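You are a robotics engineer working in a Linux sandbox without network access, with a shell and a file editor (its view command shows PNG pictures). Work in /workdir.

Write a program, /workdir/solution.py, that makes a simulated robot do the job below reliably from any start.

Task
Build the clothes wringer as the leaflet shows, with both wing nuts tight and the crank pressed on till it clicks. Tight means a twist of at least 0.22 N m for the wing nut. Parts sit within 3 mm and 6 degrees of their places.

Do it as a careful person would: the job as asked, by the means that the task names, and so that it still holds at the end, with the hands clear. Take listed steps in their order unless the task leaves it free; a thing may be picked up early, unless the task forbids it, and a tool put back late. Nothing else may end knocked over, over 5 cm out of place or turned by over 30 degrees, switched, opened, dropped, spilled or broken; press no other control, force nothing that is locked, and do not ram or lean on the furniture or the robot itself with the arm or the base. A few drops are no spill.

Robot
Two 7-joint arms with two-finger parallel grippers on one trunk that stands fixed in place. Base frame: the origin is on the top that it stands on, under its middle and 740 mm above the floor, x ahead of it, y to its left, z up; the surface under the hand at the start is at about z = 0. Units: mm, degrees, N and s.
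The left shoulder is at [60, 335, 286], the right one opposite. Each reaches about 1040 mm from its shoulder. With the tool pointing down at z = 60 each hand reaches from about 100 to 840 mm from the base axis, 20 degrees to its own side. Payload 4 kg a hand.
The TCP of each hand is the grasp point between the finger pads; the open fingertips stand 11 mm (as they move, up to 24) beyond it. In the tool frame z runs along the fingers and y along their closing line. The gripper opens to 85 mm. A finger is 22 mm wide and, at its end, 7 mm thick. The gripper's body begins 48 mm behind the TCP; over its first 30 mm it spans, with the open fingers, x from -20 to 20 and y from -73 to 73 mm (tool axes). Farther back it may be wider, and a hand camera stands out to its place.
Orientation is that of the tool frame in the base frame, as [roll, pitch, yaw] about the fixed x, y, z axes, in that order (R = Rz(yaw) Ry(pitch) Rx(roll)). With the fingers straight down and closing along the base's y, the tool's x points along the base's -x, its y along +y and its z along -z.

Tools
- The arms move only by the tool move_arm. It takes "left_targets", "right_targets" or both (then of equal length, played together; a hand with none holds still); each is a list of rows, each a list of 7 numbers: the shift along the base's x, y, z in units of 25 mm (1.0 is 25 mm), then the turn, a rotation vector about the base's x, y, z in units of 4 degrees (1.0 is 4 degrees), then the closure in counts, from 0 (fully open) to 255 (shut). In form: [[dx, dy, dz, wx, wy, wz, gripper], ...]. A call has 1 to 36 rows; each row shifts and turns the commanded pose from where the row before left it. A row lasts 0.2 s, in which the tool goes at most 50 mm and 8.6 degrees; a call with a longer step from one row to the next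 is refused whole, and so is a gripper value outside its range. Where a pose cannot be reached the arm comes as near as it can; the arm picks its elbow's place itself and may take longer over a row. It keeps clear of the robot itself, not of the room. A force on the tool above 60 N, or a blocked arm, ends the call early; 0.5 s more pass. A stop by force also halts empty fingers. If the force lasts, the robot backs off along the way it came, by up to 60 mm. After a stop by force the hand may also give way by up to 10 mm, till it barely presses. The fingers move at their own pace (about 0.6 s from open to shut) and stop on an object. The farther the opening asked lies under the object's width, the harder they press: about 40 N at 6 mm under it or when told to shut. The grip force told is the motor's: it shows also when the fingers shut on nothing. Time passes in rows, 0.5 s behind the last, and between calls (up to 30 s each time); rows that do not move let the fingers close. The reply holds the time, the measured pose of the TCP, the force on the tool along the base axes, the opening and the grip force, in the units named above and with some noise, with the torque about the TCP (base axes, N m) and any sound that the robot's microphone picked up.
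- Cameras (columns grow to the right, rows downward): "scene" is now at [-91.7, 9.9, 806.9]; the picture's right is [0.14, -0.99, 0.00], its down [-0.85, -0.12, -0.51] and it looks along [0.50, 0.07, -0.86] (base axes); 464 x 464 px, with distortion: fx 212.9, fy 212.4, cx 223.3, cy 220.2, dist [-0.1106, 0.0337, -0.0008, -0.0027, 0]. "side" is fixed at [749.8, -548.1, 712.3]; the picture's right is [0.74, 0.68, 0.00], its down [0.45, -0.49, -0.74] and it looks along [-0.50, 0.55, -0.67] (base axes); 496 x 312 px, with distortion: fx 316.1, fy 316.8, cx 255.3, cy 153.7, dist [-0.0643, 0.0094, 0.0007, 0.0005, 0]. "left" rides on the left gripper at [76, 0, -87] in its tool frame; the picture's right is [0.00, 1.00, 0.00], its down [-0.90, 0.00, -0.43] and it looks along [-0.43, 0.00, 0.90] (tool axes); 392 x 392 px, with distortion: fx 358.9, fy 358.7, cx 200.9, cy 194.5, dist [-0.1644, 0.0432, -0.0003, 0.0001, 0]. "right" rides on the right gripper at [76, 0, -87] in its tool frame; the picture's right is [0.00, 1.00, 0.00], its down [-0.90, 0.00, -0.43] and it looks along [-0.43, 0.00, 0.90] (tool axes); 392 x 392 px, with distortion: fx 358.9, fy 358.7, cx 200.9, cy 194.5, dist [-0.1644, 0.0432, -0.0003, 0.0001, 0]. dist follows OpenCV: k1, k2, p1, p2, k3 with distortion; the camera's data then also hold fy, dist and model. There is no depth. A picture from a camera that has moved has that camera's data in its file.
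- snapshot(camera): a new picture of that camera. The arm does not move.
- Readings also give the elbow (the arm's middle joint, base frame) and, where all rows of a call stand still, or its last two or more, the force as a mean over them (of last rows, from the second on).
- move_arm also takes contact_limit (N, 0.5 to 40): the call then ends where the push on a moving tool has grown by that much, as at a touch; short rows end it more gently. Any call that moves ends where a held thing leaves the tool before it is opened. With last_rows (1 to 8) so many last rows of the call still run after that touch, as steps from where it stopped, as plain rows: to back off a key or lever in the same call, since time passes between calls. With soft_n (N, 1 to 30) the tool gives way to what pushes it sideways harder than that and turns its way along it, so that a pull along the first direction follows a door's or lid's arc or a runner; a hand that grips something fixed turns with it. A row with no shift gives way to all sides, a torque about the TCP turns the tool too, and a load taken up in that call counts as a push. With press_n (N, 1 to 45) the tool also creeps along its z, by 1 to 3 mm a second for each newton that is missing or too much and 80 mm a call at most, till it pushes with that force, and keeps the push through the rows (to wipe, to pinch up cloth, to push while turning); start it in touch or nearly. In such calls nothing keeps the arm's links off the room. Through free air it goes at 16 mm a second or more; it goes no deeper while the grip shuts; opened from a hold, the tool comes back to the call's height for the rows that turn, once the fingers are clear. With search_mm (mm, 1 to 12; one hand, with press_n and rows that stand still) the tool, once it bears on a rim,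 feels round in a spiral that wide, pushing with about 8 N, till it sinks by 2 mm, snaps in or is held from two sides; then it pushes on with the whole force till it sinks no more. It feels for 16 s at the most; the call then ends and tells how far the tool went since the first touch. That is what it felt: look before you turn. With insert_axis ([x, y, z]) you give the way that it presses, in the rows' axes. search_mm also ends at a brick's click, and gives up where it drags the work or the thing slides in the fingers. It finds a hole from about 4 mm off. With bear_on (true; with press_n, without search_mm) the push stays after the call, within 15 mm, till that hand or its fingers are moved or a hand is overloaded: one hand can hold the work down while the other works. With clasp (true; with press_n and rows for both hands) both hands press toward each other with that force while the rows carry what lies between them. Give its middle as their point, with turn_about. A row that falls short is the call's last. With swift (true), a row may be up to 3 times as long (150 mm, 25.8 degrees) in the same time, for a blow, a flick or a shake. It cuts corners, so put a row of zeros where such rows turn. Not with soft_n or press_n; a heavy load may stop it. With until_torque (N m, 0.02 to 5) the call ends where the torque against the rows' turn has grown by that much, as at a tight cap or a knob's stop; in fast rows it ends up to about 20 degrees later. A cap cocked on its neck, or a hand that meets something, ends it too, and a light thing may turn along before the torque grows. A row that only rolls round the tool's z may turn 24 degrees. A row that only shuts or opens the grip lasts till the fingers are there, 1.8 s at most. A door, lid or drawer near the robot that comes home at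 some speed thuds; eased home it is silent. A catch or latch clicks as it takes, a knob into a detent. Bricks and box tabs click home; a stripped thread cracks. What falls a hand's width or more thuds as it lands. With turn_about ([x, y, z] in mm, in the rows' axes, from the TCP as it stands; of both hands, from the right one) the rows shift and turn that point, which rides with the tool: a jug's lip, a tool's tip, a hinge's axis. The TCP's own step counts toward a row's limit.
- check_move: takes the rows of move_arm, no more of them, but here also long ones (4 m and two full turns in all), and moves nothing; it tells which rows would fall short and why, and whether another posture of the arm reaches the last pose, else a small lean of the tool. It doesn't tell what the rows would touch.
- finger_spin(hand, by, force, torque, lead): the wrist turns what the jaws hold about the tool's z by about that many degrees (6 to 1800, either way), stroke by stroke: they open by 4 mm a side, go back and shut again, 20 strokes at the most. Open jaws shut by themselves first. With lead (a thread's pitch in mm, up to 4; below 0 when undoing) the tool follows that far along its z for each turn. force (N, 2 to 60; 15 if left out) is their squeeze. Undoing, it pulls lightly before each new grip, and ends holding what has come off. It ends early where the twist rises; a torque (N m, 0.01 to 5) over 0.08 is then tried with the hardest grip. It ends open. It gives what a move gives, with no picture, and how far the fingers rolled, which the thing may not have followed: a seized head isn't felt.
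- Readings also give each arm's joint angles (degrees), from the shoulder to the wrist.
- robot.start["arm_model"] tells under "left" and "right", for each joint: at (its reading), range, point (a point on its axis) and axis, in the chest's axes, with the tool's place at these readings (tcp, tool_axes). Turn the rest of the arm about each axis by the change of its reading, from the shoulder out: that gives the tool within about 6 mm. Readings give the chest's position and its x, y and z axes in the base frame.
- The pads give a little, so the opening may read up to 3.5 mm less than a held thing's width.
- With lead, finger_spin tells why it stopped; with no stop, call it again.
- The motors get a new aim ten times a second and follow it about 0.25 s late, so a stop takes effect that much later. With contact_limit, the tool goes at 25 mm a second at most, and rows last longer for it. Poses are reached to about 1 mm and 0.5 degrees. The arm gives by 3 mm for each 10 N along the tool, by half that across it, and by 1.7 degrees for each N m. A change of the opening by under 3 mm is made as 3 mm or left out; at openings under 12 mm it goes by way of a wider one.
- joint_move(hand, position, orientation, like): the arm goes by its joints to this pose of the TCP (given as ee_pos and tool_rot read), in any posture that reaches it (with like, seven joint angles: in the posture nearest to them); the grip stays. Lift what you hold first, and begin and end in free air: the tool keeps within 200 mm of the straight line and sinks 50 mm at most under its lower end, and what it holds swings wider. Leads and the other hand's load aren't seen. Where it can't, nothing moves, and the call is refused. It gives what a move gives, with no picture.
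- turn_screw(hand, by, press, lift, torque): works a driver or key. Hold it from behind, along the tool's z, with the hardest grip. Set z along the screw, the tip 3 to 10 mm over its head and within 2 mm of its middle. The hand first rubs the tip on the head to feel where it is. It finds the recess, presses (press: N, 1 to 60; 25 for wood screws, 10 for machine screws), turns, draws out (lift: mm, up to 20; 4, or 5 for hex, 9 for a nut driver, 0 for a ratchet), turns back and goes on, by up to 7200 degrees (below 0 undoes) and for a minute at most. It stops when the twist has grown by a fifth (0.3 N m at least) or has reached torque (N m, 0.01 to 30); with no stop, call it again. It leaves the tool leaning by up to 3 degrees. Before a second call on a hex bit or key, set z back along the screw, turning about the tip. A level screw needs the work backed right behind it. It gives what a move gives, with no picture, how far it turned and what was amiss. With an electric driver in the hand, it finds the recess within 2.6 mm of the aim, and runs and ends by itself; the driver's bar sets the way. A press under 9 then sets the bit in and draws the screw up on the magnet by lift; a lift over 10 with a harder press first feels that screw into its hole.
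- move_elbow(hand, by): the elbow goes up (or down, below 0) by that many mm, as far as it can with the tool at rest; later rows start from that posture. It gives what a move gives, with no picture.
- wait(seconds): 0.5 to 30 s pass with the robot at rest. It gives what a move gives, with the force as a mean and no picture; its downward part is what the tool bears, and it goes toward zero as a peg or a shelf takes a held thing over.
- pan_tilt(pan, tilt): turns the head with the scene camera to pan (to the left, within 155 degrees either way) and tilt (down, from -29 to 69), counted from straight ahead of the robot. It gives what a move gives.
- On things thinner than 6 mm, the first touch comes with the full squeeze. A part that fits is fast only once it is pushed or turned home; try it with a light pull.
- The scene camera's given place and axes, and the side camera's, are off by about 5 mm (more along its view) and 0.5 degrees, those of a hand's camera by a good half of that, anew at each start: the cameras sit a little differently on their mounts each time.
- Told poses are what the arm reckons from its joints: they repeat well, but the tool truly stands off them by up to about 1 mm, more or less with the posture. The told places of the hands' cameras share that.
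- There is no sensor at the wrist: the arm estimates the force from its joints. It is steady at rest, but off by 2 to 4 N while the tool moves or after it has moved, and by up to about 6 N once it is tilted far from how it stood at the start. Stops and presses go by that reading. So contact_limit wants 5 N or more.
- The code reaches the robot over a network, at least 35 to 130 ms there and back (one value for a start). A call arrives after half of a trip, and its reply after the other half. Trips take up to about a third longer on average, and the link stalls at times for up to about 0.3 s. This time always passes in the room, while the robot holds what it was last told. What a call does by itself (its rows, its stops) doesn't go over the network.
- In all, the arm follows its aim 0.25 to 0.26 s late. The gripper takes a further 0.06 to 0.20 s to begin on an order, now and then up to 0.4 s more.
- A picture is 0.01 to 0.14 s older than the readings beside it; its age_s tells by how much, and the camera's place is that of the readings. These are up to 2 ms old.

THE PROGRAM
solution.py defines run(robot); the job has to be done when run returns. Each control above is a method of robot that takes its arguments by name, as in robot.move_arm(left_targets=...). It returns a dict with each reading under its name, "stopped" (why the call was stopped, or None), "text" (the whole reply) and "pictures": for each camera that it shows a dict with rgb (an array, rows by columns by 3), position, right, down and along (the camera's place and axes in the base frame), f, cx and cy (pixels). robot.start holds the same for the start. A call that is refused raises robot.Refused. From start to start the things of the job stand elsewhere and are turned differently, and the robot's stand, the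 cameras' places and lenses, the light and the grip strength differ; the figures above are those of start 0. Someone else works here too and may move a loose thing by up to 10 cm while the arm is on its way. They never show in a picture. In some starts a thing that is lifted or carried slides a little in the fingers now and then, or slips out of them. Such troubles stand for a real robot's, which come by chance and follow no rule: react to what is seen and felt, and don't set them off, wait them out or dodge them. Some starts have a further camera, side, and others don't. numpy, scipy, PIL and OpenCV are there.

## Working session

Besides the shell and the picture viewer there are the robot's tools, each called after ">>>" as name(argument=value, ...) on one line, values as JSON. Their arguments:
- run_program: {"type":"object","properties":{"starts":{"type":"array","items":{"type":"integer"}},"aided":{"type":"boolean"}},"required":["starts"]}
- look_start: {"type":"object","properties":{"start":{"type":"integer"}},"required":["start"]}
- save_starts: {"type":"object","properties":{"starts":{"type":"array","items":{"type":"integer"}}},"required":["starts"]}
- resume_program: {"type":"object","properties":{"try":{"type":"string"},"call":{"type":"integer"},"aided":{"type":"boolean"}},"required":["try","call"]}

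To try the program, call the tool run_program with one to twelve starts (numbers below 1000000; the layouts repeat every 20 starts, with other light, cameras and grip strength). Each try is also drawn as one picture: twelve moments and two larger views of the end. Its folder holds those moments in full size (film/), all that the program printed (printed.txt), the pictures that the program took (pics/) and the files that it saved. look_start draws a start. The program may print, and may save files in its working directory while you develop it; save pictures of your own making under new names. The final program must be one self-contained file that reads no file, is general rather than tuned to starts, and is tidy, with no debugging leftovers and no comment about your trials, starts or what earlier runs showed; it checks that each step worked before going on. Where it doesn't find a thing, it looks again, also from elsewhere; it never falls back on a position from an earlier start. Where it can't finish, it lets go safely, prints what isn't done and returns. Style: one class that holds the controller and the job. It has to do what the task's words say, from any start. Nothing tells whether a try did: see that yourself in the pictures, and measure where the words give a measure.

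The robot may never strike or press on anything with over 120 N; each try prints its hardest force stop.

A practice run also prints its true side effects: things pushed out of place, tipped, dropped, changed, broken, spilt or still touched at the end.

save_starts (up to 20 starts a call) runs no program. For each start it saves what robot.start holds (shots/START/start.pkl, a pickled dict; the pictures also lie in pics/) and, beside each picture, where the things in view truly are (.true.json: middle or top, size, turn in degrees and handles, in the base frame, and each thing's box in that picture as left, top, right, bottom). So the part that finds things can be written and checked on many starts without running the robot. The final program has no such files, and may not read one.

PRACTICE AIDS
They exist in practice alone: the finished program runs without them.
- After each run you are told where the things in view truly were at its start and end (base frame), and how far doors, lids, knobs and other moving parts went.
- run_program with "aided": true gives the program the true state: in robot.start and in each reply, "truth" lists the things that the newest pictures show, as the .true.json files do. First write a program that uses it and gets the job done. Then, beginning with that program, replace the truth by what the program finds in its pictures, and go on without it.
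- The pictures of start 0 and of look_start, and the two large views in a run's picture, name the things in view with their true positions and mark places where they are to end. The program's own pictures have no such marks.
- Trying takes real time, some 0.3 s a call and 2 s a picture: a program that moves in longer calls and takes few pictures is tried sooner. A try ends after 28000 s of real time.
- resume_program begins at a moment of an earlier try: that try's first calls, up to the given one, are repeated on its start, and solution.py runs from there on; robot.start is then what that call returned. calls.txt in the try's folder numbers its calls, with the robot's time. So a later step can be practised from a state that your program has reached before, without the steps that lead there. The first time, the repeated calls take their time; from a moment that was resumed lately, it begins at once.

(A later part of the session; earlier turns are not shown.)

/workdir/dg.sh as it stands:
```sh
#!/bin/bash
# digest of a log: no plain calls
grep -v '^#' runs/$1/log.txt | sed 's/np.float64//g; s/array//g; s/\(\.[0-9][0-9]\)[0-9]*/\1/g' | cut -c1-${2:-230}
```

>>> run_program(starts=[200,201,202,203,205,206,208,209,210,212,213,217], aided=true)

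```text
start 200: the program ran to its end; ended at 1833 s after 896 calls; force stops 0; side effects: none; picture: runs/035_start200/film.png
truly, at the start (base frame, mm): wringer frame middle [385.0, 101.0, 101.0], turned -4.0 degrees; drip pan middle [280.0, 293.0, 15.0], turned 0.0 degrees; bearing block middle [187.0, -205.0, 15.0], turned -90.0 degrees; pressure block middle [311.0, -205.0, 18.0], turned -90.0 degrees; bearing block middle [249.0, -205.0, 15.0], turned -90.0 degrees; pressure block middle [358.0, -180.0, 18.0], turned 85.0 degrees; crank roller middle [280.0, 441.0, 24.0], turned -90.0 degrees; top roller middle [265.0, 371.0, 24.0], turned -90.0 degrees; leaf spring middle [280.0, -269.0, 13.0], turned 0.0 degrees; top bar middle [280.0, -351.0, 12.0], turned 0.0 degrees; wing nut middle [177.0, 160.0, 16.0], turned 0.0 degrees; wing nut middle [177.0, 88.0, 16.0], turned 0.0 degrees; wringer crank middle [178.0, -9.0, 17.0], turned 0.0 degrees; wringer leaflet middle [535.0, -220.0, 133.0], turned -90.0 degrees; wringer tray middle [280.0, -285.0, 7.0], turned -90.0 degrees; roller tray middle [280.0, 365.0, 7.0], turned -90.0 degrees
truly, at the end (base frame, mm): wringer frame middle [385.0, 101.0, 101.0], turned -4.0 degrees; drip pan middle [386.0, 101.0, 26.0], turned 176.0 degrees; bearing block middle [291.0, 108.0, 56.0], turned -4.0 degrees; pressure block middle [291.0, 108.0, 132.0], turned 176.0 degrees; bearing block middle [480.0, 94.0, 56.0], turned -4.0 degrees; pressure block middle [481.0, 95.0, 132.0], turned 176.0 degrees; crank roller middle [403.0, 101.0, 73.0], turned -94.0 degrees; top roller middle [387.0, 102.0, 112.0], turned 86.0 degrees; leaf spring middle [386.0, 102.0, 154.0], turned 176.0 degrees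; top bar middle [386.0, 102.0, 174.0], turned 176.0 degrees; wing nut middle [289.0, 90.0, 193.0], turned -60.0 degrees; wing nut middle [481.0, 113.0, 193.0], turned 23.0 degrees; wringer crank middle [548.0, 90.0, 49.0], turned 88.0 degrees; roller tray middle [280.0, 366.0, 7.0], turned -90.0 degrees; wringer tray middle [280.0, -285.0, 7.0], turned -90.0 degrees
The wringer is built.

start 201: the program ran to its end; ended at 3880 s after 1989 calls; force stops 0; side effects: none; picture: runs/035_start201/film.png
truly, at the start (base frame, mm): wringer frame middle [327.0, 132.0, 101.0], turned 101.0 degrees; drip pan middle [280.0, 343.0, 15.0], turned 0.0 degrees; bearing block middle [187.0, -155.0, 15.0], turned -90.0 degrees; pressure block middle [311.0, -155.0, 18.0], turned -90.0 degrees; bearing block middle [249.0, -155.0, 15.0], turned -90.0 degrees; pressure block middle [373.0, -155.0, 18.0], turned -90.0 degrees; crank roller middle [280.0, 491.0, 24.0], turned -90.0 degrees; top roller middle [265.0, 421.0, 24.0], turned -90.0 degrees; leaf spring middle [280.0, -219.0, 13.0], turned 0.0 degrees; top bar middle [280.0, -301.0, 12.0], turned 0.0 degrees; wing nut middle [177.0, 210.0, 16.0], turned 0.0 degrees; wing nut middle [177.0, 138.0, 16.0], turned 0.0 degrees; wringer crank middle [178.0, 41.0, 17.0], turned 0.0 degrees; wringer leaflet middle [538.0, -165.0, 133.0], turned -91.0 degrees; wringer tray middle [280.0, -235.0, 7.0], turned -90.0 degrees; roller tray middle [280.0, 415.0, 7.0], turned -90.0 degrees
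truly, at the end (base frame, mm): wringer frame middle [327.0, 132.0, 101.0], turned 101.0 degrees; drip pan middle [328.0, 132.0, 26.0], turned -79.0 degrees; bearing block middle [308.0, 225.0, 56.0], turned -79.0 degrees; pressure block middle [347.0, 38.0, 132.0], turned -79.0 degrees; bearing block middle [346.0, 39.0, 56.0], turned -78.0 degrees; pressure block middle [309.0, 225.0, 132.0], turned 101.0 degrees; crank roller middle [331.0, 114.0, 73.0], turned -169.0 degrees; top roller middle [328.0, 132.0, 112.0], turned 11.0 degrees; leaf spring middle [328.0, 131.0, 154.0], turned -79.0 degrees; top bar middle [327.0, 132.0, 174.0], turned -79.0 degrees; wing nut middle [291.0, 222.0, 193.0], turned -56.0 degrees; wing nut middle [364.0, 43.0, 193.0], turned -78.0 degrees; wringer crank middle [361.0, -28.0, 49.0], turned 11.0 degrees; roller tray middle [280.0, 415.0, 7.0], turned -90.0 degrees
drip pan: it is no longer where it was
drip pan: it does not sit in its place
crank: it does not turn down
crank: it does not turn down
crank: it does not turn down
crank: it does not turn down
crank: it does not turn down
crank: it does not turn down
crank: it does not turn down
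crank: it does not turn down
Not done: crank

start 202: the program ran to its end; ended at 1880 s after 894 calls; force stops 0; side effects: none; picture: runs/035_start202/film.png
truly, at the start (base frame, mm): wringer frame middle [393.0, 77.0, 101.0], turned -78.0 degrees; drip pan middle [330.0, 293.0, 15.0], turned 0.0 degrees; bearing block middle [237.0, -205.0, 15.0], turned -90.0 degrees; pressure block middle [361.0, -205.0, 18.0], turned -90.0 degrees; bearing block middle [299.0, -205.0, 15.0], turned -90.0 degrees; pressure block middle [440.0, -225.0, 18.0], turned -166.0 degrees; crank roller middle [330.0, 441.0, 24.0], turned -90.0 degrees; top roller middle [315.0, 371.0, 24.0], turned -90.0 degrees; leaf spring middle [330.0, -269.0, 13.0], turned 0.0 degrees; top bar middle [330.0, -351.0, 12.0], turned 0.0 degrees; wing nut middle [238.0, 158.0, 16.0], turned -2.0 degrees; wing nut middle [236.0, 86.0, 16.0], turned -2.0 degrees; wringer crank middle [234.0, -11.0, 17.0], turned -2.0 degrees; wringer leaflet middle [590.0, -223.0, 133.0], turned -91.0 degrees; roller tray middle [330.0, 365.0, 7.0], turned -90.0 degrees; crank tray middle [235.0, 58.0, 8.0], turned -92.0 degrees
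truly, at the end (base frame, mm): wringer frame middle [393.0, 77.0, 101.0], turned -78.0 degrees; drip pan middle [395.0, 77.0, 26.0], turned 102.0 degrees; bearing block middle [414.0, -16.0, 56.0], turned -78.0 degrees; pressure block middle [374.0, 170.0, 132.0], turned 102.0 degrees; bearing block middle [374.0, 169.0, 56.0], turned 102.0 degrees; pressure block middle [413.0, -15.0, 132.0], turned 102.0 degrees; crank roller middle [390.0, 94.0, 73.0], turned 11.0 degrees; top roller middle [392.0, 77.0, 112.0], turned -168.0 degrees; leaf spring middle [393.0, 78.0, 155.0], turned 102.0 degrees; top bar middle [393.0, 78.0, 174.0], turned 102.0 degrees; wing nut middle [430.0, -13.0, 193.0], turned -81.0 degrees; wing nut middle [356.0, 166.0, 193.0], turned 33.0 degrees; wringer crank middle [361.0, 236.0, 49.0], turned 164.0 degrees; roller tray middle [330.0, 365.0, 7.0], turned -90.0 degrees; wringer tray middle [330.0, -285.0, 7.0], turned -90.0 degrees
The wringer is built.

start 203: the program ran to its end; ended at 2724 s after 1356 calls; force stops 0; side effects: none; picture: runs/035_start203/film.png
truly, at the start (base frame, mm): wringer frame middle [343.0, 42.0, 101.0], turned -97.0 degrees; drip pan middle [280.0, 293.0, 15.0], turned 0.0 degrees; bearing block middle [187.0, -205.0, 15.0], turned -90.0 degrees; pressure block middle [317.0, -191.0, 18.0], turned -95.0 degrees; bearing block middle [249.0, -205.0, 15.0], turned -90.0 degrees; pressure block middle [373.0, -205.0, 18.0], turned -90.0 degrees; crank roller middle [280.0, 441.0, 24.0], turned -90.0 degrees; top roller middle [265.0, 371.0, 24.0], turned -90.0 degrees; leaf spring middle [280.0, -269.0, 13.0], turned 0.0 degrees; top bar middle [280.0, -351.0, 12.0],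 turned 0.0 degrees; wing nut middle [197.0, 155.0, 16.0], turned -3.0 degrees; wing nut middle [156.0, 70.0, 13.0], turned 175.0 degrees; wringer crank middle [188.0, -14.0, 17.0], turned -4.0 degrees; wringer leaflet middle [535.0, -220.0, 133.0], turned -90.0 degrees; wringer tray middle [280.0, -285.0, 7.0], turned -90.0 degrees; roller tray middle [280.0, 365.0, 7.0], turned -90.0 degrees
truly, at the end (base frame, mm): wringer frame middle [343.0, 42.0, 101.0], turned -97.0 degrees; drip pan middle [344.0, 40.0, 26.0], turned 82.0 degrees; bearing block middle [356.0, 137.0, 56.0], turned -97.0 degrees; pressure block middle [355.0, 136.0, 132.0], turned 83.0 degrees; bearing block middle [331.0, -52.0, 56.0], turned -97.0 degrees; pressure block middle [331.0, -52.0, 132.0], turned -97.0 degrees; crank roller middle [346.0, 60.0, 73.0], turned -8.0 degrees; top roller middle [343.0, 43.0, 112.0], turned -7.0 degrees; leaf spring middle [343.0, 42.0, 154.0], turned -97.0 degrees; top bar middle [344.0, 41.0, 174.0], turned 83.0 degrees; wing nut middle [338.0, 138.0, 193.0], turned -55.0 degrees; wing nut middle [349.0, -55.0, 193.0], turned 168.0 degrees; wringer crank middle [364.0, 204.0, 49.0], turned 172.0 degrees; roller tray middle [280.0, 365.0, 7.0], turned -90.0 degrees; wringer tray middle [280.0, -285.0, 7.0], turned -90.0 degrees
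crank: it does not turn down
crank: it does not turn down
crank: it does not turn down
crank: it does not turn down
The wringer is built.

start 205: the program ran to its end; ended at 4380 s after 2139 calls; force stops 0; side effects: none; picture: runs/035_start205/film.png
truly, at the start (base frame, mm): wringer frame middle [349.0, 118.0, 101.0], turned -92.0 degrees; drip pan middle [280.0, 343.0, 15.0], turned 0.0 degrees; bearing block middle [187.0, -155.0, 15.0], turned -90.0 degrees; pressure block middle [294.0, -150.0, 18.0], turned 51.0 degrees; bearing block middle [249.0, -155.0, 15.0], turned -90.0 degrees; pressure block middle [346.0, -172.0, 18.0], turned -55.0 degrees; crank roller middle [280.0, 491.0, 24.0], turned -90.0 degrees; top roller middle [265.0, 421.0, 24.0], turned -90.0 degrees; leaf spring middle [280.0, -219.0, 13.0], turned 0.0 degrees; top bar middle [280.0, -301.0, 12.0], turned 0.0 degrees; wing nut middle [186.0, 200.0, 16.0], turned 2.0 degrees; wing nut middle [200.0, 141.0, 13.0], turned -74.0 degrees; wringer crank middle [193.0, 31.0, 17.0], turned 2.0 degrees; roller tray middle [280.0, 415.0, 7.0], turned -90.0 degrees; wringer leaflet middle [545.0, -155.0, 133.0], turned -90.0 degrees; wringer tray middle [280.0, -235.0, 7.0], turned -90.0 degrees
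truly, at the end (base frame, mm): wringer frame middle [348.0, 118.0, 101.0], turned -93.0 degrees; drip pan middle [348.0, 118.0, 26.0], turned 87.0 degrees; bearing block middle [352.0, 212.0, 56.0], turned 87.0 degrees; pressure block middle [344.0, 22.0, 132.0], turned 87.0 degrees; bearing block middle [344.0, 23.0, 56.0], turned -93.0 degrees; pressure block middle [352.0, 212.0, 132.0], turned -93.0 degrees; crank roller middle [347.0, 99.0, 73.0], turned 177.0 degrees; top roller middle [349.0, 116.0, 112.0], turned -3.0 degrees; leaf spring middle [347.0, 117.0, 154.0], turned -93.0 degrees; top bar middle [348.0, 117.0, 174.0], turned -93.0 degrees; wing nut middle [362.0, 22.0, 193.0], turned -75.0 degrees; wing nut middle [334.0, 213.0, 193.0], turned -139.0 degrees; wringer crank middle [343.0, -47.0, 49.0], turned -3.0 degrees; roller tray middle [280.0, 415.0, 7.0], turned -90.0 degrees
bearing block: it is not where it seemed to be
crank: it does not go in
crank: it does not turn down
crank: it does not turn down
crank: it does not turn down
crank: it does not turn down
crank: it does not turn down
crank: it does not turn down
crank: it does not turn down
crank: it does not turn down
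Not done: crank

start 206: the program ran to its end; ended at 4244 s after 2033 calls; force stops 0; side effects: none; picture: runs/035_start206/film.png
truly, at the start (base frame, mm): wringer frame middle [327.0, 52.0, 101.0], turned -85.0 degrees; drip pan middle [280.0, 293.0, 15.0], turned 0.0 degrees; bearing block middle [187.0, -205.0, 15.0], turned -90.0 degrees; pressure block middle [311.0, -205.0, 18.0], turned -90.0 degrees; bearing block middle [249.0, -205.0, 15.0], turned -90.0 degrees; pressure block middle [391.0, -182.0, 18.0], turned 16.0 degrees; crank roller middle [280.0, 441.0, 24.0], turned -90.0 degrees; top roller middle [265.0, 371.0, 24.0], turned -90.0 degrees; leaf spring middle [280.0, -269.0, 13.0], turned 0.0 degrees; top bar middle [280.0, -351.0, 12.0], turned 0.0 degrees; wing nut middle [177.0, 160.0, 16.0], turned 0.0 degrees; wing nut middle [195.0, 50.0, 13.0], turned 173.0 degrees; wringer crank middle [178.0, -9.0, 17.0], turned 0.0 degrees; wringer leaflet middle [538.0, -219.0, 133.0], turned -92.0 degrees; wringer tray middle [280.0, -285.0, 7.0], turned -90.0 degrees; roller tray middle [280.0, 365.0, 7.0], turned -90.0 degrees
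truly, at the end (base frame, mm): wringer frame middle [327.0, 52.0, 101.0], turned -86.0 degrees; drip pan middle [326.0, 51.0, 26.0], turned 94.0 degrees; bearing block middle [319.0, 146.0, 56.0], turned -86.0 degrees; pressure block middle [320.0, 146.0, 132.0], turned 95.0 degrees; bearing block middle [335.0, -43.0, 56.0], turned -86.0 degrees; pressure block middle [335.0, -44.0, 132.0], turned -86.0 degrees; crank roller middle [328.0, 34.0, 73.0], turned -176.0 degrees; top roller middle [327.0, 51.0, 112.0], turned 4.0 degrees; leaf spring middle [328.0, 51.0, 154.0], turned -86.0 degrees; top bar middle [326.0, 52.0, 174.0], turned 95.0 degrees; wing nut middle [352.0, -42.0, 193.0], turned -89.0 degrees; wing nut middle [301.0, 145.0, 193.0], turned 33.0 degrees; wringer crank middle [341.0, -111.0, 49.0], turned 4.0 degrees; roller tray middle [280.0, 365.0, 7.0], turned -90.0 degrees; wringer tray middle [280.0, -285.0, 7.0], turned -90.0 degrees
drip pan: it does not sit in its place
crank: it does not turn down
crank: it does not turn down
crank: it does not turn down
crank: it does not turn down
crank: it does not turn down
crank: it does not turn down
crank: it does not turn down
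crank: it does not turn down
Not done: crank

start 208: the program ran to its end; ended at 1988 s after 931 calls; force stops 0; side effects: none; picture: runs/035_start208/film.png
truly, at the start (base frame, mm): wringer frame middle [331.0, -4.0, 101.0], turned -82.0 degrees; drip pan middle [280.0, 243.0, 15.0], turned 0.0 degrees; bearing block middle [187.0, -255.0, 15.0], turned -90.0 degrees; pressure block middle [311.0, -255.0, 18.0], turned -90.0 degrees; bearing block middle [249.0, -255.0, 15.0], turned -90.0 degrees; pressure block middle [394.0, -270.0, 18.0], turned 87.0 degrees; crank roller middle [280.0, 391.0, 24.0], turned -90.0 degrees; top roller middle [265.0, 321.0, 24.0], turned -90.0 degrees; leaf spring middle [280.0, -319.0, 13.0], turned 0.0 degrees; top bar middle [280.0, -401.0, 12.0], turned 0.0 degrees; wing nut middle [177.0, 110.0, 16.0], turned 0.0 degrees; wing nut middle [177.0, 38.0, 16.0], turned 0.0 degrees; wringer crank middle [178.0, -59.0, 17.0], turned 0.0 degrees; wringer leaflet middle [537.0, -287.0, 133.0], turned -91.0 degrees; wringer tray middle [280.0, -335.0, 7.0], turned -90.0 degrees
truly, at the end (base frame, mm): wringer frame middle [331.0, -4.0, 101.0], turned -82.0 degrees; drip pan middle [330.0, -6.0, 26.0], turned 98.0 degrees; bearing block middle [319.0, 90.0, 56.0], turned -82.0 degrees; pressure block middle [344.0, -98.0, 133.0], turned -82.0 degrees; bearing block middle [344.0, -98.0, 56.0], turned -82.0 degrees; pressure block middle [319.0, 91.0, 132.0], turned -82.0 degrees; crank roller middle [329.0, 13.0, 73.0], turned 7.0 degrees; top roller middle [330.0, -5.0, 113.0], turned 8.0 degrees; leaf spring middle [331.0, -3.0, 155.0], turned 98.0 degrees; top bar middle [330.0, -4.0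, 174.0], turned 98.0 degrees; wing nut middle [362.0, -96.0, 193.0], turned -72.0 degrees; wing nut middle [300.0, 87.0, 193.0], turned 13.0 degrees; wringer crank middle [310.0, 157.0, 49.0], turned -10.0 degrees; wringer tray middle [280.0, -335.0, 7.0], turned -90.0 degrees; roller tray middle [280.0, 315.0, 7.0], turned -90.0 degrees; wringer leaflet middle [537.0, -287.0, 133.0], turned -91.0 degrees
drip pan: it does not sit in its place
The wringer is built.

start 209: the program ran to its end; ended at 4048 s after 2138 calls; force stops 0; side effects: none; picture: runs/035_start209/film.png
truly, at the start (base frame, mm): wringer frame middle [319.0, -60.0, 101.0], turned -80.0 degrees; drip pan middle [280.0, 193.0, 15.0], turned 0.0 degrees; bearing block middle [187.0, -305.0, 15.0], turned -90.0 degrees; pressure block middle [320.0, -296.0, 18.0], turned 89.0 degrees; bearing block middle [249.0, -305.0, 15.0], turned -90.0 degrees; pressure block middle [391.0, -325.0, 18.0], turned -2.0 degrees; crank roller middle [280.0, 341.0, 24.0], turned -90.0 degrees; top roller middle [265.0, 271.0, 24.0], turned -90.0 degrees; leaf spring middle [280.0, -369.0, 13.0], turned 0.0 degrees; top bar middle [280.0, -451.0, 12.0], turned 0.0 degrees; wing nut middle [177.0, 60.0, 16.0], turned 0.0 degrees; wing nut middle [144.0, -47.0, 13.0], turned 177.0 degrees; wringer crank middle [178.0, -109.0, 17.0], turned 0.0 degrees; wringer leaflet middle [541.0, -304.0, 133.0], turned -91.0 degrees; wringer tray middle [280.0, -385.0, 7.0], turned -90.0 degrees
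truly, at the end (base frame, mm): wringer frame middle [317.0, -61.0, 101.0], turned -82.0 degrees; drip pan middle [316.0, -62.0, 26.0], turned 98.0 degrees; bearing block middle [303.0, 33.0, 56.0], turned -83.0 degrees; pressure block middle [303.0, 33.0, 132.0], turned 98.0 degrees; bearing block middle [331.0, -155.0, 56.0], turned 98.0 degrees; pressure block middle [330.0, -155.0, 132.0], turned -82.0 degrees; crank roller middle [319.0, -79.0, 73.0], turned -172.0 degrees; top roller middle [317.0, -61.0, 112.0], turned 8.0 degrees; leaf spring middle [316.0, -61.0, 154.0], turned 98.0 degrees; top bar middle [316.0, -60.0, 174.0], turned 98.0 degrees; wing nut middle [348.0, -152.0, 193.0], turned -94.0 degrees; wing nut middle [285.0, 31.0, 193.0], turned -43.0 degrees; wringer crank middle [341.0, -222.0, 49.0], turned 8.0 degrees; wringer tray middle [280.0, -385.0, 7.0], turned -90.0 degrees; wringer leaflet middle [541.0, -304.0, 133.0], turned -91.0 degrees; roller tray middle [280.0, 266.0, 7.0], turned -90.0 degrees
pressure block: it is not where it seemed to be
top bar: it is not where it seemed to be
top bar: it is not to be seen
wing nut: the fingers missed it
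wing nut: the fingers missed it
crank: it does not turn down
crank: it does not turn down
crank: it does not turn down
crank: it does not turn down
crank: it does not turn down
crank: it does not turn down
crank: it does not turn down
crank: it does not turn down
Not done: crank

start 210: the program ran to its end; ended at 3990 s after 1983 calls; force stops 0; side effects: none; picture: runs/035_start210/film.png
truly, at the start (base frame, mm): wringer frame middle [324.0, -6.0, 101.0], turned -89.0 degrees; drip pan middle [280.0, 193.0, 15.0], turned 0.0 degrees; bearing block middle [190.0, -311.0, 15.0], turned -90.0 degrees; pressure block middle [314.0, -312.0, 18.0], turned -90.0 degrees; bearing block middle [252.0, -311.0, 15.0], turned -90.0 degrees; pressure block middle [390.0, -333.0, 18.0], turned 14.0 degrees; crank roller middle [280.0, 341.0, 24.0], turned -90.0 degrees; top roller middle [265.0, 271.0, 24.0], turned -90.0 degrees; leaf spring middle [282.0, -376.0, 13.0], turned 0.0 degrees; top bar middle [282.0, -458.0, 12.0], turned 0.0 degrees; wing nut middle [181.0, 47.0, 16.0], turned 1.0 degrees; wing nut middle [147.0, -32.0, 13.0], turned 178.0 degrees; wringer crank middle [185.0, -122.0, 17.0], turned 1.0 degrees; wringer leaflet middle [535.0, -320.0, 133.0], turned -90.0 degrees; wringer tray middle [282.0, -392.0, 7.0], turned -90.0 degrees
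truly, at the end (base frame, mm): wringer frame middle [321.0, -7.0, 101.0], turned -91.0 degrees; drip pan middle [322.0, -7.0, 26.0], turned 89.0 degrees; bearing block middle [323.0, 88.0, 56.0], turned -91.0 degrees; pressure block middle [323.0, 88.0, 132.0], turned -91.0 degrees; bearing block middle [320.0, -102.0, 56.0], turned 89.0 degrees; pressure block middle [320.0, -102.0, 132.0], turned 89.0 degrees; crank roller middle [320.0, -25.0, 73.0], turned 179.0 degrees; top roller middle [322.0, -7.0, 112.0], turned -1.0 degrees; leaf spring middle [322.0, -5.0, 154.0], turned 89.0 degrees; top bar middle [321.0, -7.0, 174.0], turned 89.0 degrees; wing nut middle [338.0, -102.0, 193.0], turned -82.0 degrees; wing nut middle [305.0, 88.0, 193.0], turned -73.0 degrees; wringer crank middle [321.0, -170.0, 49.0], turned -1.0 degrees; wringer tray middle [282.0, -392.0, 7.0], turned -90.0 degrees; wringer leaflet middle [535.0, -320.0, 133.0], turned -90.0 degrees; roller tray middle [280.0, 266.0, 7.0], turned -90.0 degrees
drip pan: no hand can get at it
top bar: it is not where it seemed to be
top bar: it is not to be seen
crank: it is not on the roller
crank: it does not turn down
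crank: it does not turn down
crank: it does not turn down
crank: it does not turn down
crank: it does not turn down
crank: it does not turn down
crank: it does not turn down
Not done: crank

start 212: the program ran to its end; ended at 2035 s after 1003 calls; force stops 0; side effects: none; picture: runs/035_start212/film.png
truly, at the start (base frame, mm): wringer frame middle [424.0, 120.0, 101.0], turned -167.0 degrees; drip pan middle [330.0, 293.0, 15.0], turned 0.0 degrees; bearing block middle [237.0, -205.0, 15.0], turned -90.0 degrees; pressure block middle [361.0, -205.0, 18.0], turned -90.0 degrees; bearing block middle [303.0, -186.0, 15.0], turned -154.0 degrees; pressure block middle [423.0, -205.0, 18.0], turned -90.0 degrees; crank roller middle [330.0, 441.0, 24.0], turned -90.0 degrees; top roller middle [315.0, 371.0, 24.0], turned -90.0 degrees; leaf spring middle [330.0, -269.0, 13.0], turned 0.0 degrees; top bar middle [330.0, -351.0, 12.0], turned 0.0 degrees; wing nut middle [227.0, 160.0, 16.0], turned 0.0 degrees; wing nut middle [203.0, 85.0, 13.0], turned -162.0 degrees; wringer crank middle [228.0, -9.0, 17.0], turned 0.0 degrees; wringer leaflet middle [589.0, -205.0, 133.0], turned -91.0 degrees; roller tray middle [330.0, 365.0, 7.0], turned -90.0 degrees; crank tray middle [227.0, 60.0, 8.0], turned -90.0 degrees
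truly, at the end (base frame, mm): wringer frame middle [424.0, 120.0, 101.0], turned -167.0 degrees; drip pan middle [423.0, 118.0, 26.0], turned -166.0 degrees; bearing block middle [332.0, 98.0, 56.0], turned -167.0 degrees; pressure block middle [517.0, 142.0, 132.0], turned 13.0 degrees; bearing block middle [516.0, 141.0, 56.0], turned 13.0 degrees; pressure block middle [332.0, 98.0, 132.0], turned -167.0 degrees; crank roller middle [441.0, 124.0, 73.0], turned -77.0 degrees; top roller middle [425.0, 121.0, 112.0], turned -77.0 degrees; leaf spring middle [426.0, 120.0, 154.0], turned 13.0 degrees; top bar middle [425.0, 120.0, 174.0], turned -167.0 degrees; wing nut middle [512.0, 159.0, 193.0], turned -60.0 degrees; wing nut middle [336.0, 80.0, 193.0], turned 176.0 degrees; wringer crank middle [583.0, 156.0, 49.0], turned 103.0 degrees; roller tray middle [330.0, 365.0, 7.0], turned -90.0 degrees; wringer tray middle [330.0, -285.0, 7.0], turned -90.0 degrees
drip pan: it does not sit in its place
The wringer is built.

start 213: the program ran to its end; ended at 2246 s after 1067 calls; force stops 0; side effects: none; picture: runs/035_start213/film.png
truly, at the start (base frame, mm): wringer frame middle [397.0, 105.0, 101.0], turned -100.0 degrees; drip pan middle [330.0, 343.0, 15.0], turned 0.0 degrees; bearing block middle [237.0, -155.0, 15.0], turned -90.0 degrees; pressure block middle [361.0, -155.0, 18.0], turned -90.0 degrees; bearing block middle [299.0, -155.0, 15.0], turned -90.0 degrees; pressure block middle [423.0, -155.0, 18.0], turned -90.0 degrees; crank roller middle [330.0, 491.0, 24.0], turned -90.0 degrees; top roller middle [315.0, 421.0, 24.0], turned -90.0 degrees; leaf spring middle [330.0, -219.0, 13.0], turned 0.0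 degrees; top bar middle [330.0, -301.0, 12.0], turned 0.0 degrees; wing nut middle [244.0, 197.0, 16.0], turned -2.0 degrees; wing nut middle [267.0, 116.0, 13.0], turned -145.0 degrees; wringer crank middle [238.0, 28.0, 17.0], turned -3.0 degrees; wringer leaflet middle [586.0, -172.0, 133.0], turned -89.0 degrees; wringer tray middle [330.0, -235.0, 7.0], turned -90.0 degrees; roller tray middle [330.0, 415.0, 7.0], turned -90.0 degrees
truly, at the end (base frame, mm): wringer frame middle [397.0, 105.0, 101.0], turned -100.0 degrees; drip pan middle [397.0, 104.0, 26.0], turned 80.0 degrees; bearing block middle [412.0, 199.0, 56.0], turned -100.0 degrees; pressure block middle [380.0, 11.0, 132.0], turned -100.0 degrees; bearing block middle [380.0, 12.0, 56.0], turned -100.0 degrees; pressure block middle [412.0, 198.0, 132.0], turned 80.0 degrees; crank roller middle [393.0, 88.0, 73.0], turned 170.0 degrees; top roller middle [397.0, 106.0, 112.0], turned -10.0 degrees; leaf spring middle [396.0, 105.0, 154.0], turned -100.0 degrees; top bar middle [396.0, 104.0, 174.0], turned 80.0 degrees; wing nut middle [398.0, 8.0, 193.0], turned -63.0 degrees; wing nut middle [395.0, 202.0, 193.0], turned 25.0 degrees; wringer crank middle [369.0, -55.0, 49.0], turned -10.0 degrees; roller tray middle [330.0, 415.0, 7.0], turned -90.0 degrees
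drip pan: it does not sit in its place
bearing block: it slipped out of the fingers
The wringer is built.

start 217: the program ran to its end; ended at 1833 s after 878 calls; force stops 0; side effects: none; picture: runs/035_start217/film.png
truly, at the start (base frame, mm): wringer frame middle [368.0, -40.0, 101.0], turned -85.0 degrees; drip pan middle [330.0, 193.0, 15.0], turned 0.0 degrees; bearing block middle [238.0, -304.0, 15.0], turned -91.0 degrees; pressure block middle [362.0, -306.0, 18.0], turned -91.0 degrees; bearing block middle [302.0, -323.0, 15.0], turned 23.0 degrees; pressure block middle [405.0, -286.0, 18.0], turned 25.0 degrees; crank roller middle [330.0, 341.0, 24.0], turned -90.0 degrees; top roller middle [315.0, 271.0, 24.0], turned -90.0 degrees; leaf spring middle [331.0, -369.0, 13.0], turned -1.0 degrees; top bar middle [330.0, -451.0, 12.0], turned -1.0 degrees; wing nut middle [227.0, 60.0, 16.0], turned 0.0 degrees; wing nut middle [198.0, -14.0, 13.0], turned -83.0 degrees; wringer crank middle [228.0, -109.0, 17.0], turned 0.0 degrees; wringer tray middle [330.0, -385.0, 7.0], turned -91.0 degrees; wringer leaflet middle [590.0, -308.0, 133.0], turned -90.0 degrees; roller tray middle [330.0, 265.0, 7.0], turned -90.0 degrees
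truly, at the end (base frame, mm): wringer frame middle [367.0, -41.0, 101.0], turned -85.0 degrees; drip pan middle [368.0, -42.0, 26.0], turned 95.0 degrees; bearing block middle [377.0, -135.0, 56.0], turned 95.0 degrees; pressure block middle [359.0, 55.0, 133.0], turned -85.0 degrees; bearing block middle [360.0, 54.0, 56.0], turned -85.0 degrees; pressure block middle [377.0, -134.0, 132.0], turned 95.0 degrees; crank roller middle [366.0, -23.0, 73.0], turned 4.0 degrees; top roller middle [367.0, -40.0, 113.0], turned 5.0 degrees; leaf spring middle [368.0, -41.0, 155.0], turned 95.0 degrees; top bar middle [368.0, -40.0, 174.0], turned 95.0 degrees; wing nut middle [341.0, 52.0, 193.0], turned 4.0 degrees; wing nut middle [394.0, -134.0, 193.0], turned -82.0 degrees; wringer crank middle [353.0, 121.0, 50.0], turned 176.0 degrees; wringer tray middle [330.0, -385.0, 7.0], turned -91.0 degrees; roller tray middle [330.0, 265.0, 7.0], turned -90.0 degrees; wringer leaflet middle [590.0, -308.0, 133.0], turned -90.0 degrees
The wringer is built.
```

```bash
cd /workdir; cp -r src src_035b; for s in 201 203 205 206 209 210; do echo == $s; ./dg.sh 035_start$s 200 | sed -n '/KEEP crank [0-9]/,$p' | grep -v "^frame\|^guide\|^watch\|^near\|^found\|^unsure" | head -14; done
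```

```text
== 201
==== KEEP crank 941
inspect crank [154.04 74.76 16.78] -90 [0.11 0.99 0.12] True [0.74 0.92 847. ] TRUE [178.0, 41.0, 17.0] y0.0 t85 d[-1.21 0.35 0.07]
plan crank 2.05 left 0.04 ((1.49), 0) 0 lean [-6.13 6.83 0. ] [-6.64 33.35 0. ] w 9 0 11
held [0.53 -0.39 0.92 -0.54 0.21 0.26] seen [0.51 -0.38 1.12 -0.54 0.05 0.26] 0.91 0.92 TRUE [178.0, 40.0, 17.0] y0.0 t85 d[-0.41 0.57 0.62]
POKE crank [0. 0.] -1.11
SEATED crank 3 True 3.2 [-3.12 0.41 0.72 56.06 0.1 -0.72] [0.75 0.92] TRUE [379.0, -21.0, 59.0] y11.0 t90 d[0.13 -14.39 -4.36]
SEATED crank 3 True 1.4 [-0.9 -1. 0.3 5.94 -0.71 1.59] [0.72 0.92] TRUE [362.0, -27.0, 49.0] y11.0 t90 d[-0.66 -23.06 -21.71]
SEATED crank 3 True 1.0 [-0.74 -0.54 -0.38 7.36 -0.41 -0.17] [0.72 0.92] TRUE [361.0, -27.0, 49.0] y11.0 t90 d[-0.27 -24.86 -20.26]
SEATED crank 3 True 0.9 [-0.63 -0.65 0.2 5.93 -0.43 1.16] [0.71 0.92] TRUE [361.0, -27.0, 49.0] y11.0 t90 d[-0.73 -24.35 -21.49]
TROUBLE crank it does not turn down
SEATED crank 3 True 1.3 [-0.56 -0.25 -1.18 6.33 -0.81 0.16] [0.71 0.91] TRUE [361.0, -27.0, 49.0] y11.0 t90 d[-0.53 -24.73 -20.03]
SEATED crank 3 True 1.6 [-0.37 -0.16 -1.53 6.1 -0.72 0.07] [0.72 0.92] TRUE [361.0, -27.0, 49.0] y11.0 t90 d[-0.52 -24.86 -19.74]
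SEATED crank 3 True 1.4 [-0.47 -0.34 -1.25 6.74 -0.84 -0.48] [0.71 0.9 ] TRUE [361.0, -27.0, 49.0] y11.0 t90 d[-0.38 -24.78 -19.75]
SEATED crank 3 True 1.5 [-0.42 -0.16 -1.48 5.9 -0.96 0.25] [0.71 0.91] TRUE [361.0, -27.0, 49.0] y11.0 t90 d[-0.78 -24.57 -19.88]
== 203
==== KEEP crank 817
inspect crank [166.33 22.22 16.96] -93 [0.08 0.99 0.13] True [0.87 0.9 847. ] TRUE [188.0, -14.0, 17.0] y-4.0 t85 d[-0.37 0.09 -0.14]
plan crank 0.82 right 0.05 ((0.10), 0) 0 lean [-4.4 7.47 0. ] [-5. -37.67 0. ] w 9 -3 172
held [1.04 -0.4 0.28 -0.53 0.12 0.34] seen [1.06 -0.41 0.16 -0.54 0.24 0.32] 0.89 0.89 TRUE [188.0, -15.0, 17.0] y-4.0 t85 d[1.07 1.04 1.26]
POKE crank [0. 0.] -0.07
SEATED crank 3 True 3.4 [-3.24 -0.75 0.79 52.56 0.3 -0.9 ] [0.87 0.92] TRUE [346.0, 203.0, 58.0] y173.0 t90 d[0.88 -14.33 -6.52]
SEATED crank 3 True 2.6 [-2.19 -1.03 1.04 6.2 -0.55 0.38] [0.83 0.89] TRUE [362.0, 202.0, 49.0] y172.0 t90 d[0.01 -21.18 -22.44]
SEATED crank 3 True 2.0 [-1.52 -1.18 0.38 6.53 -0.58 -0.28] [0.82 0.91] TRUE [363.0, 203.0, 49.0] y172.0 t90 d[0.83 -21.93 -21.61]
SEATED crank 3 True 1.9 [-1.3 -1.27 0.59 6.16 -0.64 0.08] [0.82 0.91] TRUE [363.0, 203.0, 49.0] y172.0 t90 d[0.2 -21.72 -21.89]
TROUBLE crank it does not turn down
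SEATED crank 3 True 1.3 [-0.57 -1.2 -0.16 6.43 -0.37 -0.2 ] [0.83 0.88] TRUE [363.0, 203.0, 49.0] y172.0 t90 d[0.15 -21.81 -21.49]
SEATED crank 3 True 1.3 [-0.61 -1.02 0.61 6.4 -0.26 -0.6 ] [0.84 0.87] TRUE [363.0, 203.0, 49.0] y172.0 t90 d[0.18 -22.05 -22.18]
SEATED crank 3 True 1.3 [-0.59 -1.14 0.12 6.07 -0.45 -0.18] [0.85 0.88] TRUE [363.0, 203.0, 49.0] y172.0 t90 d[-0.04 -21.77 -21.87]
SEATED crank 3 True 1.6 [-0.51 -1.34 0.67 4.93 -0.29 -0.08] [0.82 0.87] TRUE [364.0, 203.0, 49.0] y172.0 t90 d[-0.12 -22.21 -22.84]
== 205
==== KEEP crank 950
inspect crank [168.67 64.98 15.84] -88 [0.1 0.99 0.12] True [0.89 0.9 846. ] TRUE [193.0, 31.0, 17.0] y2.0 t85 d[-0.07 1.07 1.01]
plan crank 1.31 right 0.07 ((0.76), 0) 0 lean [-6.13 6.57 0. ] [1.23 33.98 -0. ] w 9 2 -2
held [-0.05 -0.3 -0.27 -0.03 0.2 0.68] seen [0.01 -0.3 -0.46 -0.04 0.37 0.66] 0.87 0.87 TRUE [193.0, 32.0, 17.0] y2.0 t85 d[0.02 1.38 0.93]
POKE crank [0. 0.] 15.89
POKE crank [0. 0.] 14.37
POKE crank [1. 0.] 14.04
POKE crank [-1. 0.] 14.04
POKE crank [0. 1.] 13.73
POKE crank [0. -1.] 14.02
POKE crank [2. 0.] 13.41
POKE crank [-2. 0.] 14.01
POKE crank [1.2 1.2] 14.01
POKE crank [-1.2 -1.2] 13.86
== 206
==== KEEP crank 924
inspect crank [154.22 25.78 17.12] -90 [0.06 0.99 0.11] True [0.81 0.91 861. ] TRUE [178.0, -9.0, 17.0] y0.0 t85 d[-0.23 -0.13 0.21]
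plan crank 1.31 right 0.04 ((0.76), 0) 0 lean [-3.3 6.29 0. ] [-2.67 33.89 0. ] w 9 0 5
held [0.72 -0.38 -0.58 -0.84 -0.24 0.26] seen [0.16 -0.42 0.08 -0.83 -0.38 0.39] 0.84 0.89 TRUE [178.0, -9.0, 17.0] y0.0 t85 d[-0.21 -0.36 -0.27]
POKE crank [0. 0.] -0.16
SEATED crank 3 True 3.6 [-3.18 -0.44 1.66 53.17 -0.03 -1.04] [0.85 0.95] TRUE [358.0, -107.0, 58.0] y4.0 t90 d[0.28 -15.59 -6.46]
SEATED crank 3 True 2.0 [-1.83 -0.37 0.64 6.56 -0.11 -0.86] [0.81 0.94] TRUE [341.0, -109.0, 49.0] y4.0 t90 d[-0.49 -24.15 -21.61]
SEATED crank 3 True 2.2 [-1.55 -0.49 1.49 6.09 -0.05 -0.33] [0.81 0.95] TRUE [341.0, -110.0, 49.0] y4.0 t90 d[-0.15 -24.08 -22.53]
SEATED crank 3 True 1.7 [-1.4 -0.52 0.8 6.01 -0.2 -0.39] [0.81 0.94] TRUE [341.0, -110.0, 49.0] y4.0 t90 d[-0.39 -23.82 -21.91]
TROUBLE crank it does not turn down
SEATED crank 3 True 2.0 [-1.57 -0.72 1.02 5.46 -0.03 -0.15] [0.77 0.94] TRUE [341.0, -110.0, 49.0] y4.0 t90 d[-0.24 -23.72 -22.65]
SEATED crank 3 True 1.9 [-1.63 -0.71 0.53 5.54 -0.51 -0.18] [0.76 0.94] TRUE [341.0, -110.0, 49.0] y4.0 t90 d[-0.6 -23.53 -22.1 ]
SEATED crank 3 True 1.7 [-1.29 -0.66 0.83 5.66 -0.23 -0.52] [0.75 0.95] TRUE [341.0, -110.0, 49.0] y4.0 t90 d[-0.61 -23.87 -22.38]
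SEATED crank 3 True 1.7 [-1.34 -1.04 -0.09 5.57 -0.57 -0.02] [0.8 0.95] TRUE [341.0, -110.0, 49.0] y4.0 t90 d[-0.72 -23.3 -21.54]
== 209
==== KEEP crank 1111
inspect crank [146.51 -75.32 16.01] -85 [0.08 0.99 0.09] True [0.8 0.93 847. ] TRUE [174.0, -108.0, 17.0] y4.0 t85 d[-0.37 1.13 -1.05]
plan crank 1.47 right 0.04 ((0.76), 0) 0 lean [-5.22 4.92 0. ] [-5.7 33.52 0. ] w 9 5 10
held [-0.85 -0.1 0.07 -0.19 0.31 -0.01] seen [-0.78 -0.11 -0.08 -0.19 0.35 -0.02] 0.81 0.82 TRUE [174.0, -108.0, 17.0] y4.0 t85 d[-0.03 1.25 -0.41]
POKE crank [0. 0.] 0.66
SEATED crank 3 True 3.9 [-3.27 -0.22 2.2 54.29 0.09 -1.17] [0.79 0.93] TRUE [364.0, -215.0, 59.0] y9.0 t90 d[1.21 -15.03 -6.47]
SEATED crank 3 True 4.9 [-2.69 -3.86 1.22 6.97 -0.7 -0.81] [0.78 0.93] TRUE [343.0, -220.0, 49.0] y8.0 t90 d[0.19 -23.28 -22.28]
SEATED crank 3 True 4.6 [-1.23 -4.04 1.72 8.24 -0.42 -1.21] [0.76 0.93] TRUE [343.0, -221.0, 49.0] y8.0 t90 d[-0.2 -23.38 -22.35]
FRAME MOVED [1.42 -1.24 0.03 0. 0. -0.11]
SEATED crank 3 True 4.5 [-1.9 -4.06 0.75 9.22 -0.58 -1.76] [0.78 0.93] TRUE [343.0, -221.0, 49.0] y8.0 t90 d[0.42 -23.48 -20.98]
TROUBLE crank it does not turn down
FRAME MOVED [-0.28 -2.34 -0.14 0. 0. -0.12]
SEATED crank 3 True 3.4 [-1.58 -2.46 1.83 8.19 -0.43 -0.59] [0.75 0.93] TRUE [343.0, -222.0, 49.0] y8.0 t90 d[1.01 -22.4 -22.44]
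SEATED crank 3 True 1.2 [-0.04 -1.11 -0.3 7.04 -0.78 -1.14] [0.73 0.92] TRUE [342.0, -222.0, 49.0] y8.0 t90 d[-0.21 -23.85 -20.78]
== 210
==== KEEP crank 1005
inspect crank [159.91 -87.2 15.35] -89 [0.08 0.99 0.08] True [0.79 0.93 839. ] TRUE [184.0, -122.0, 17.0] y1.0 t85 d[0.34 1.58 0.65]
plan crank 1.36 right 0.05 ((0.76), 0) 0 lean [-4.56 4.5 0. ] [-0.53 34. 0. ] w 9 1 1
held [-0.52 -0.3 -0.51 -0.09 0.39 0.27] seen [-0.51 -0.3 -0.56 -0.09 0.41 0.26] 0.79 0.79 TRUE [184.0, -122.0, 17.0] y1.0 t85 d[0.04 0.77 0.65]
POKE crank [0. 0.] -0.13
SEATED crank 3 True 2.0 [-1.74 -0.45 0.8 54.76 -0.35 -0.11] [0.78 0.93] TRUE [345.0, -168.0, 59.0] y0.0 t90 d[0.91 -13.83 -5.52]
SEATED crank 3 True 6.6 [-0.23 -6.56 1.04 8.28 -0.32 -1.07] [0.75 0.92] TRUE [322.0, -169.0, 49.0] y-1.0 t90 d[0.1 -23.67 -21.65]
SEATED crank 3 True 7.3 [-0.81 -7.23 0.56 10.25 -0.72 -0.98] [0.75 0.93] TRUE [322.0, -169.0, 49.0] y-1.0 t90 d[0.15 -23.37 -20.51]
TROUBLE crank it is not on the roller
FRAME MOVED [0.85 -3.31 0. -0. 0. -0.98]
SEATED crank 3 True 2.4 [-1.9 -1.35 -0.43 10.4 -0.85 -0.36] [0.73 0.91] TRUE [322.0, -169.0, 49.0] y-1.0 t90 d[0.84 -23.49 -19.37]
SEATED crank 3 True 1.6 [-0.88 -1.3 -0.34 8.47 -0.5 -0.65] [0.72 0.93] TRUE [321.0, -170.0, 49.0] y-1.0 t90 d[1.12 -23.84 -20.24]
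SEATED crank 3 True 1.4 [-0.79 -1.14 0.25 8.39 -0.54 -0.8 ] [0.69 0.91] TRUE [321.0, -170.0, 49.0] y-1.0 t90 d[0.99 -24.26 -20.84]
SEATED crank 3 True 1.6 [-0.92 -1.29 0.38 8.34 -0.37 -0.59] [0.73 0.92] TRUE [321.0, -170.0, 49.0] y-1.0 t90 d[0.92 -24.05 -20.92]
```

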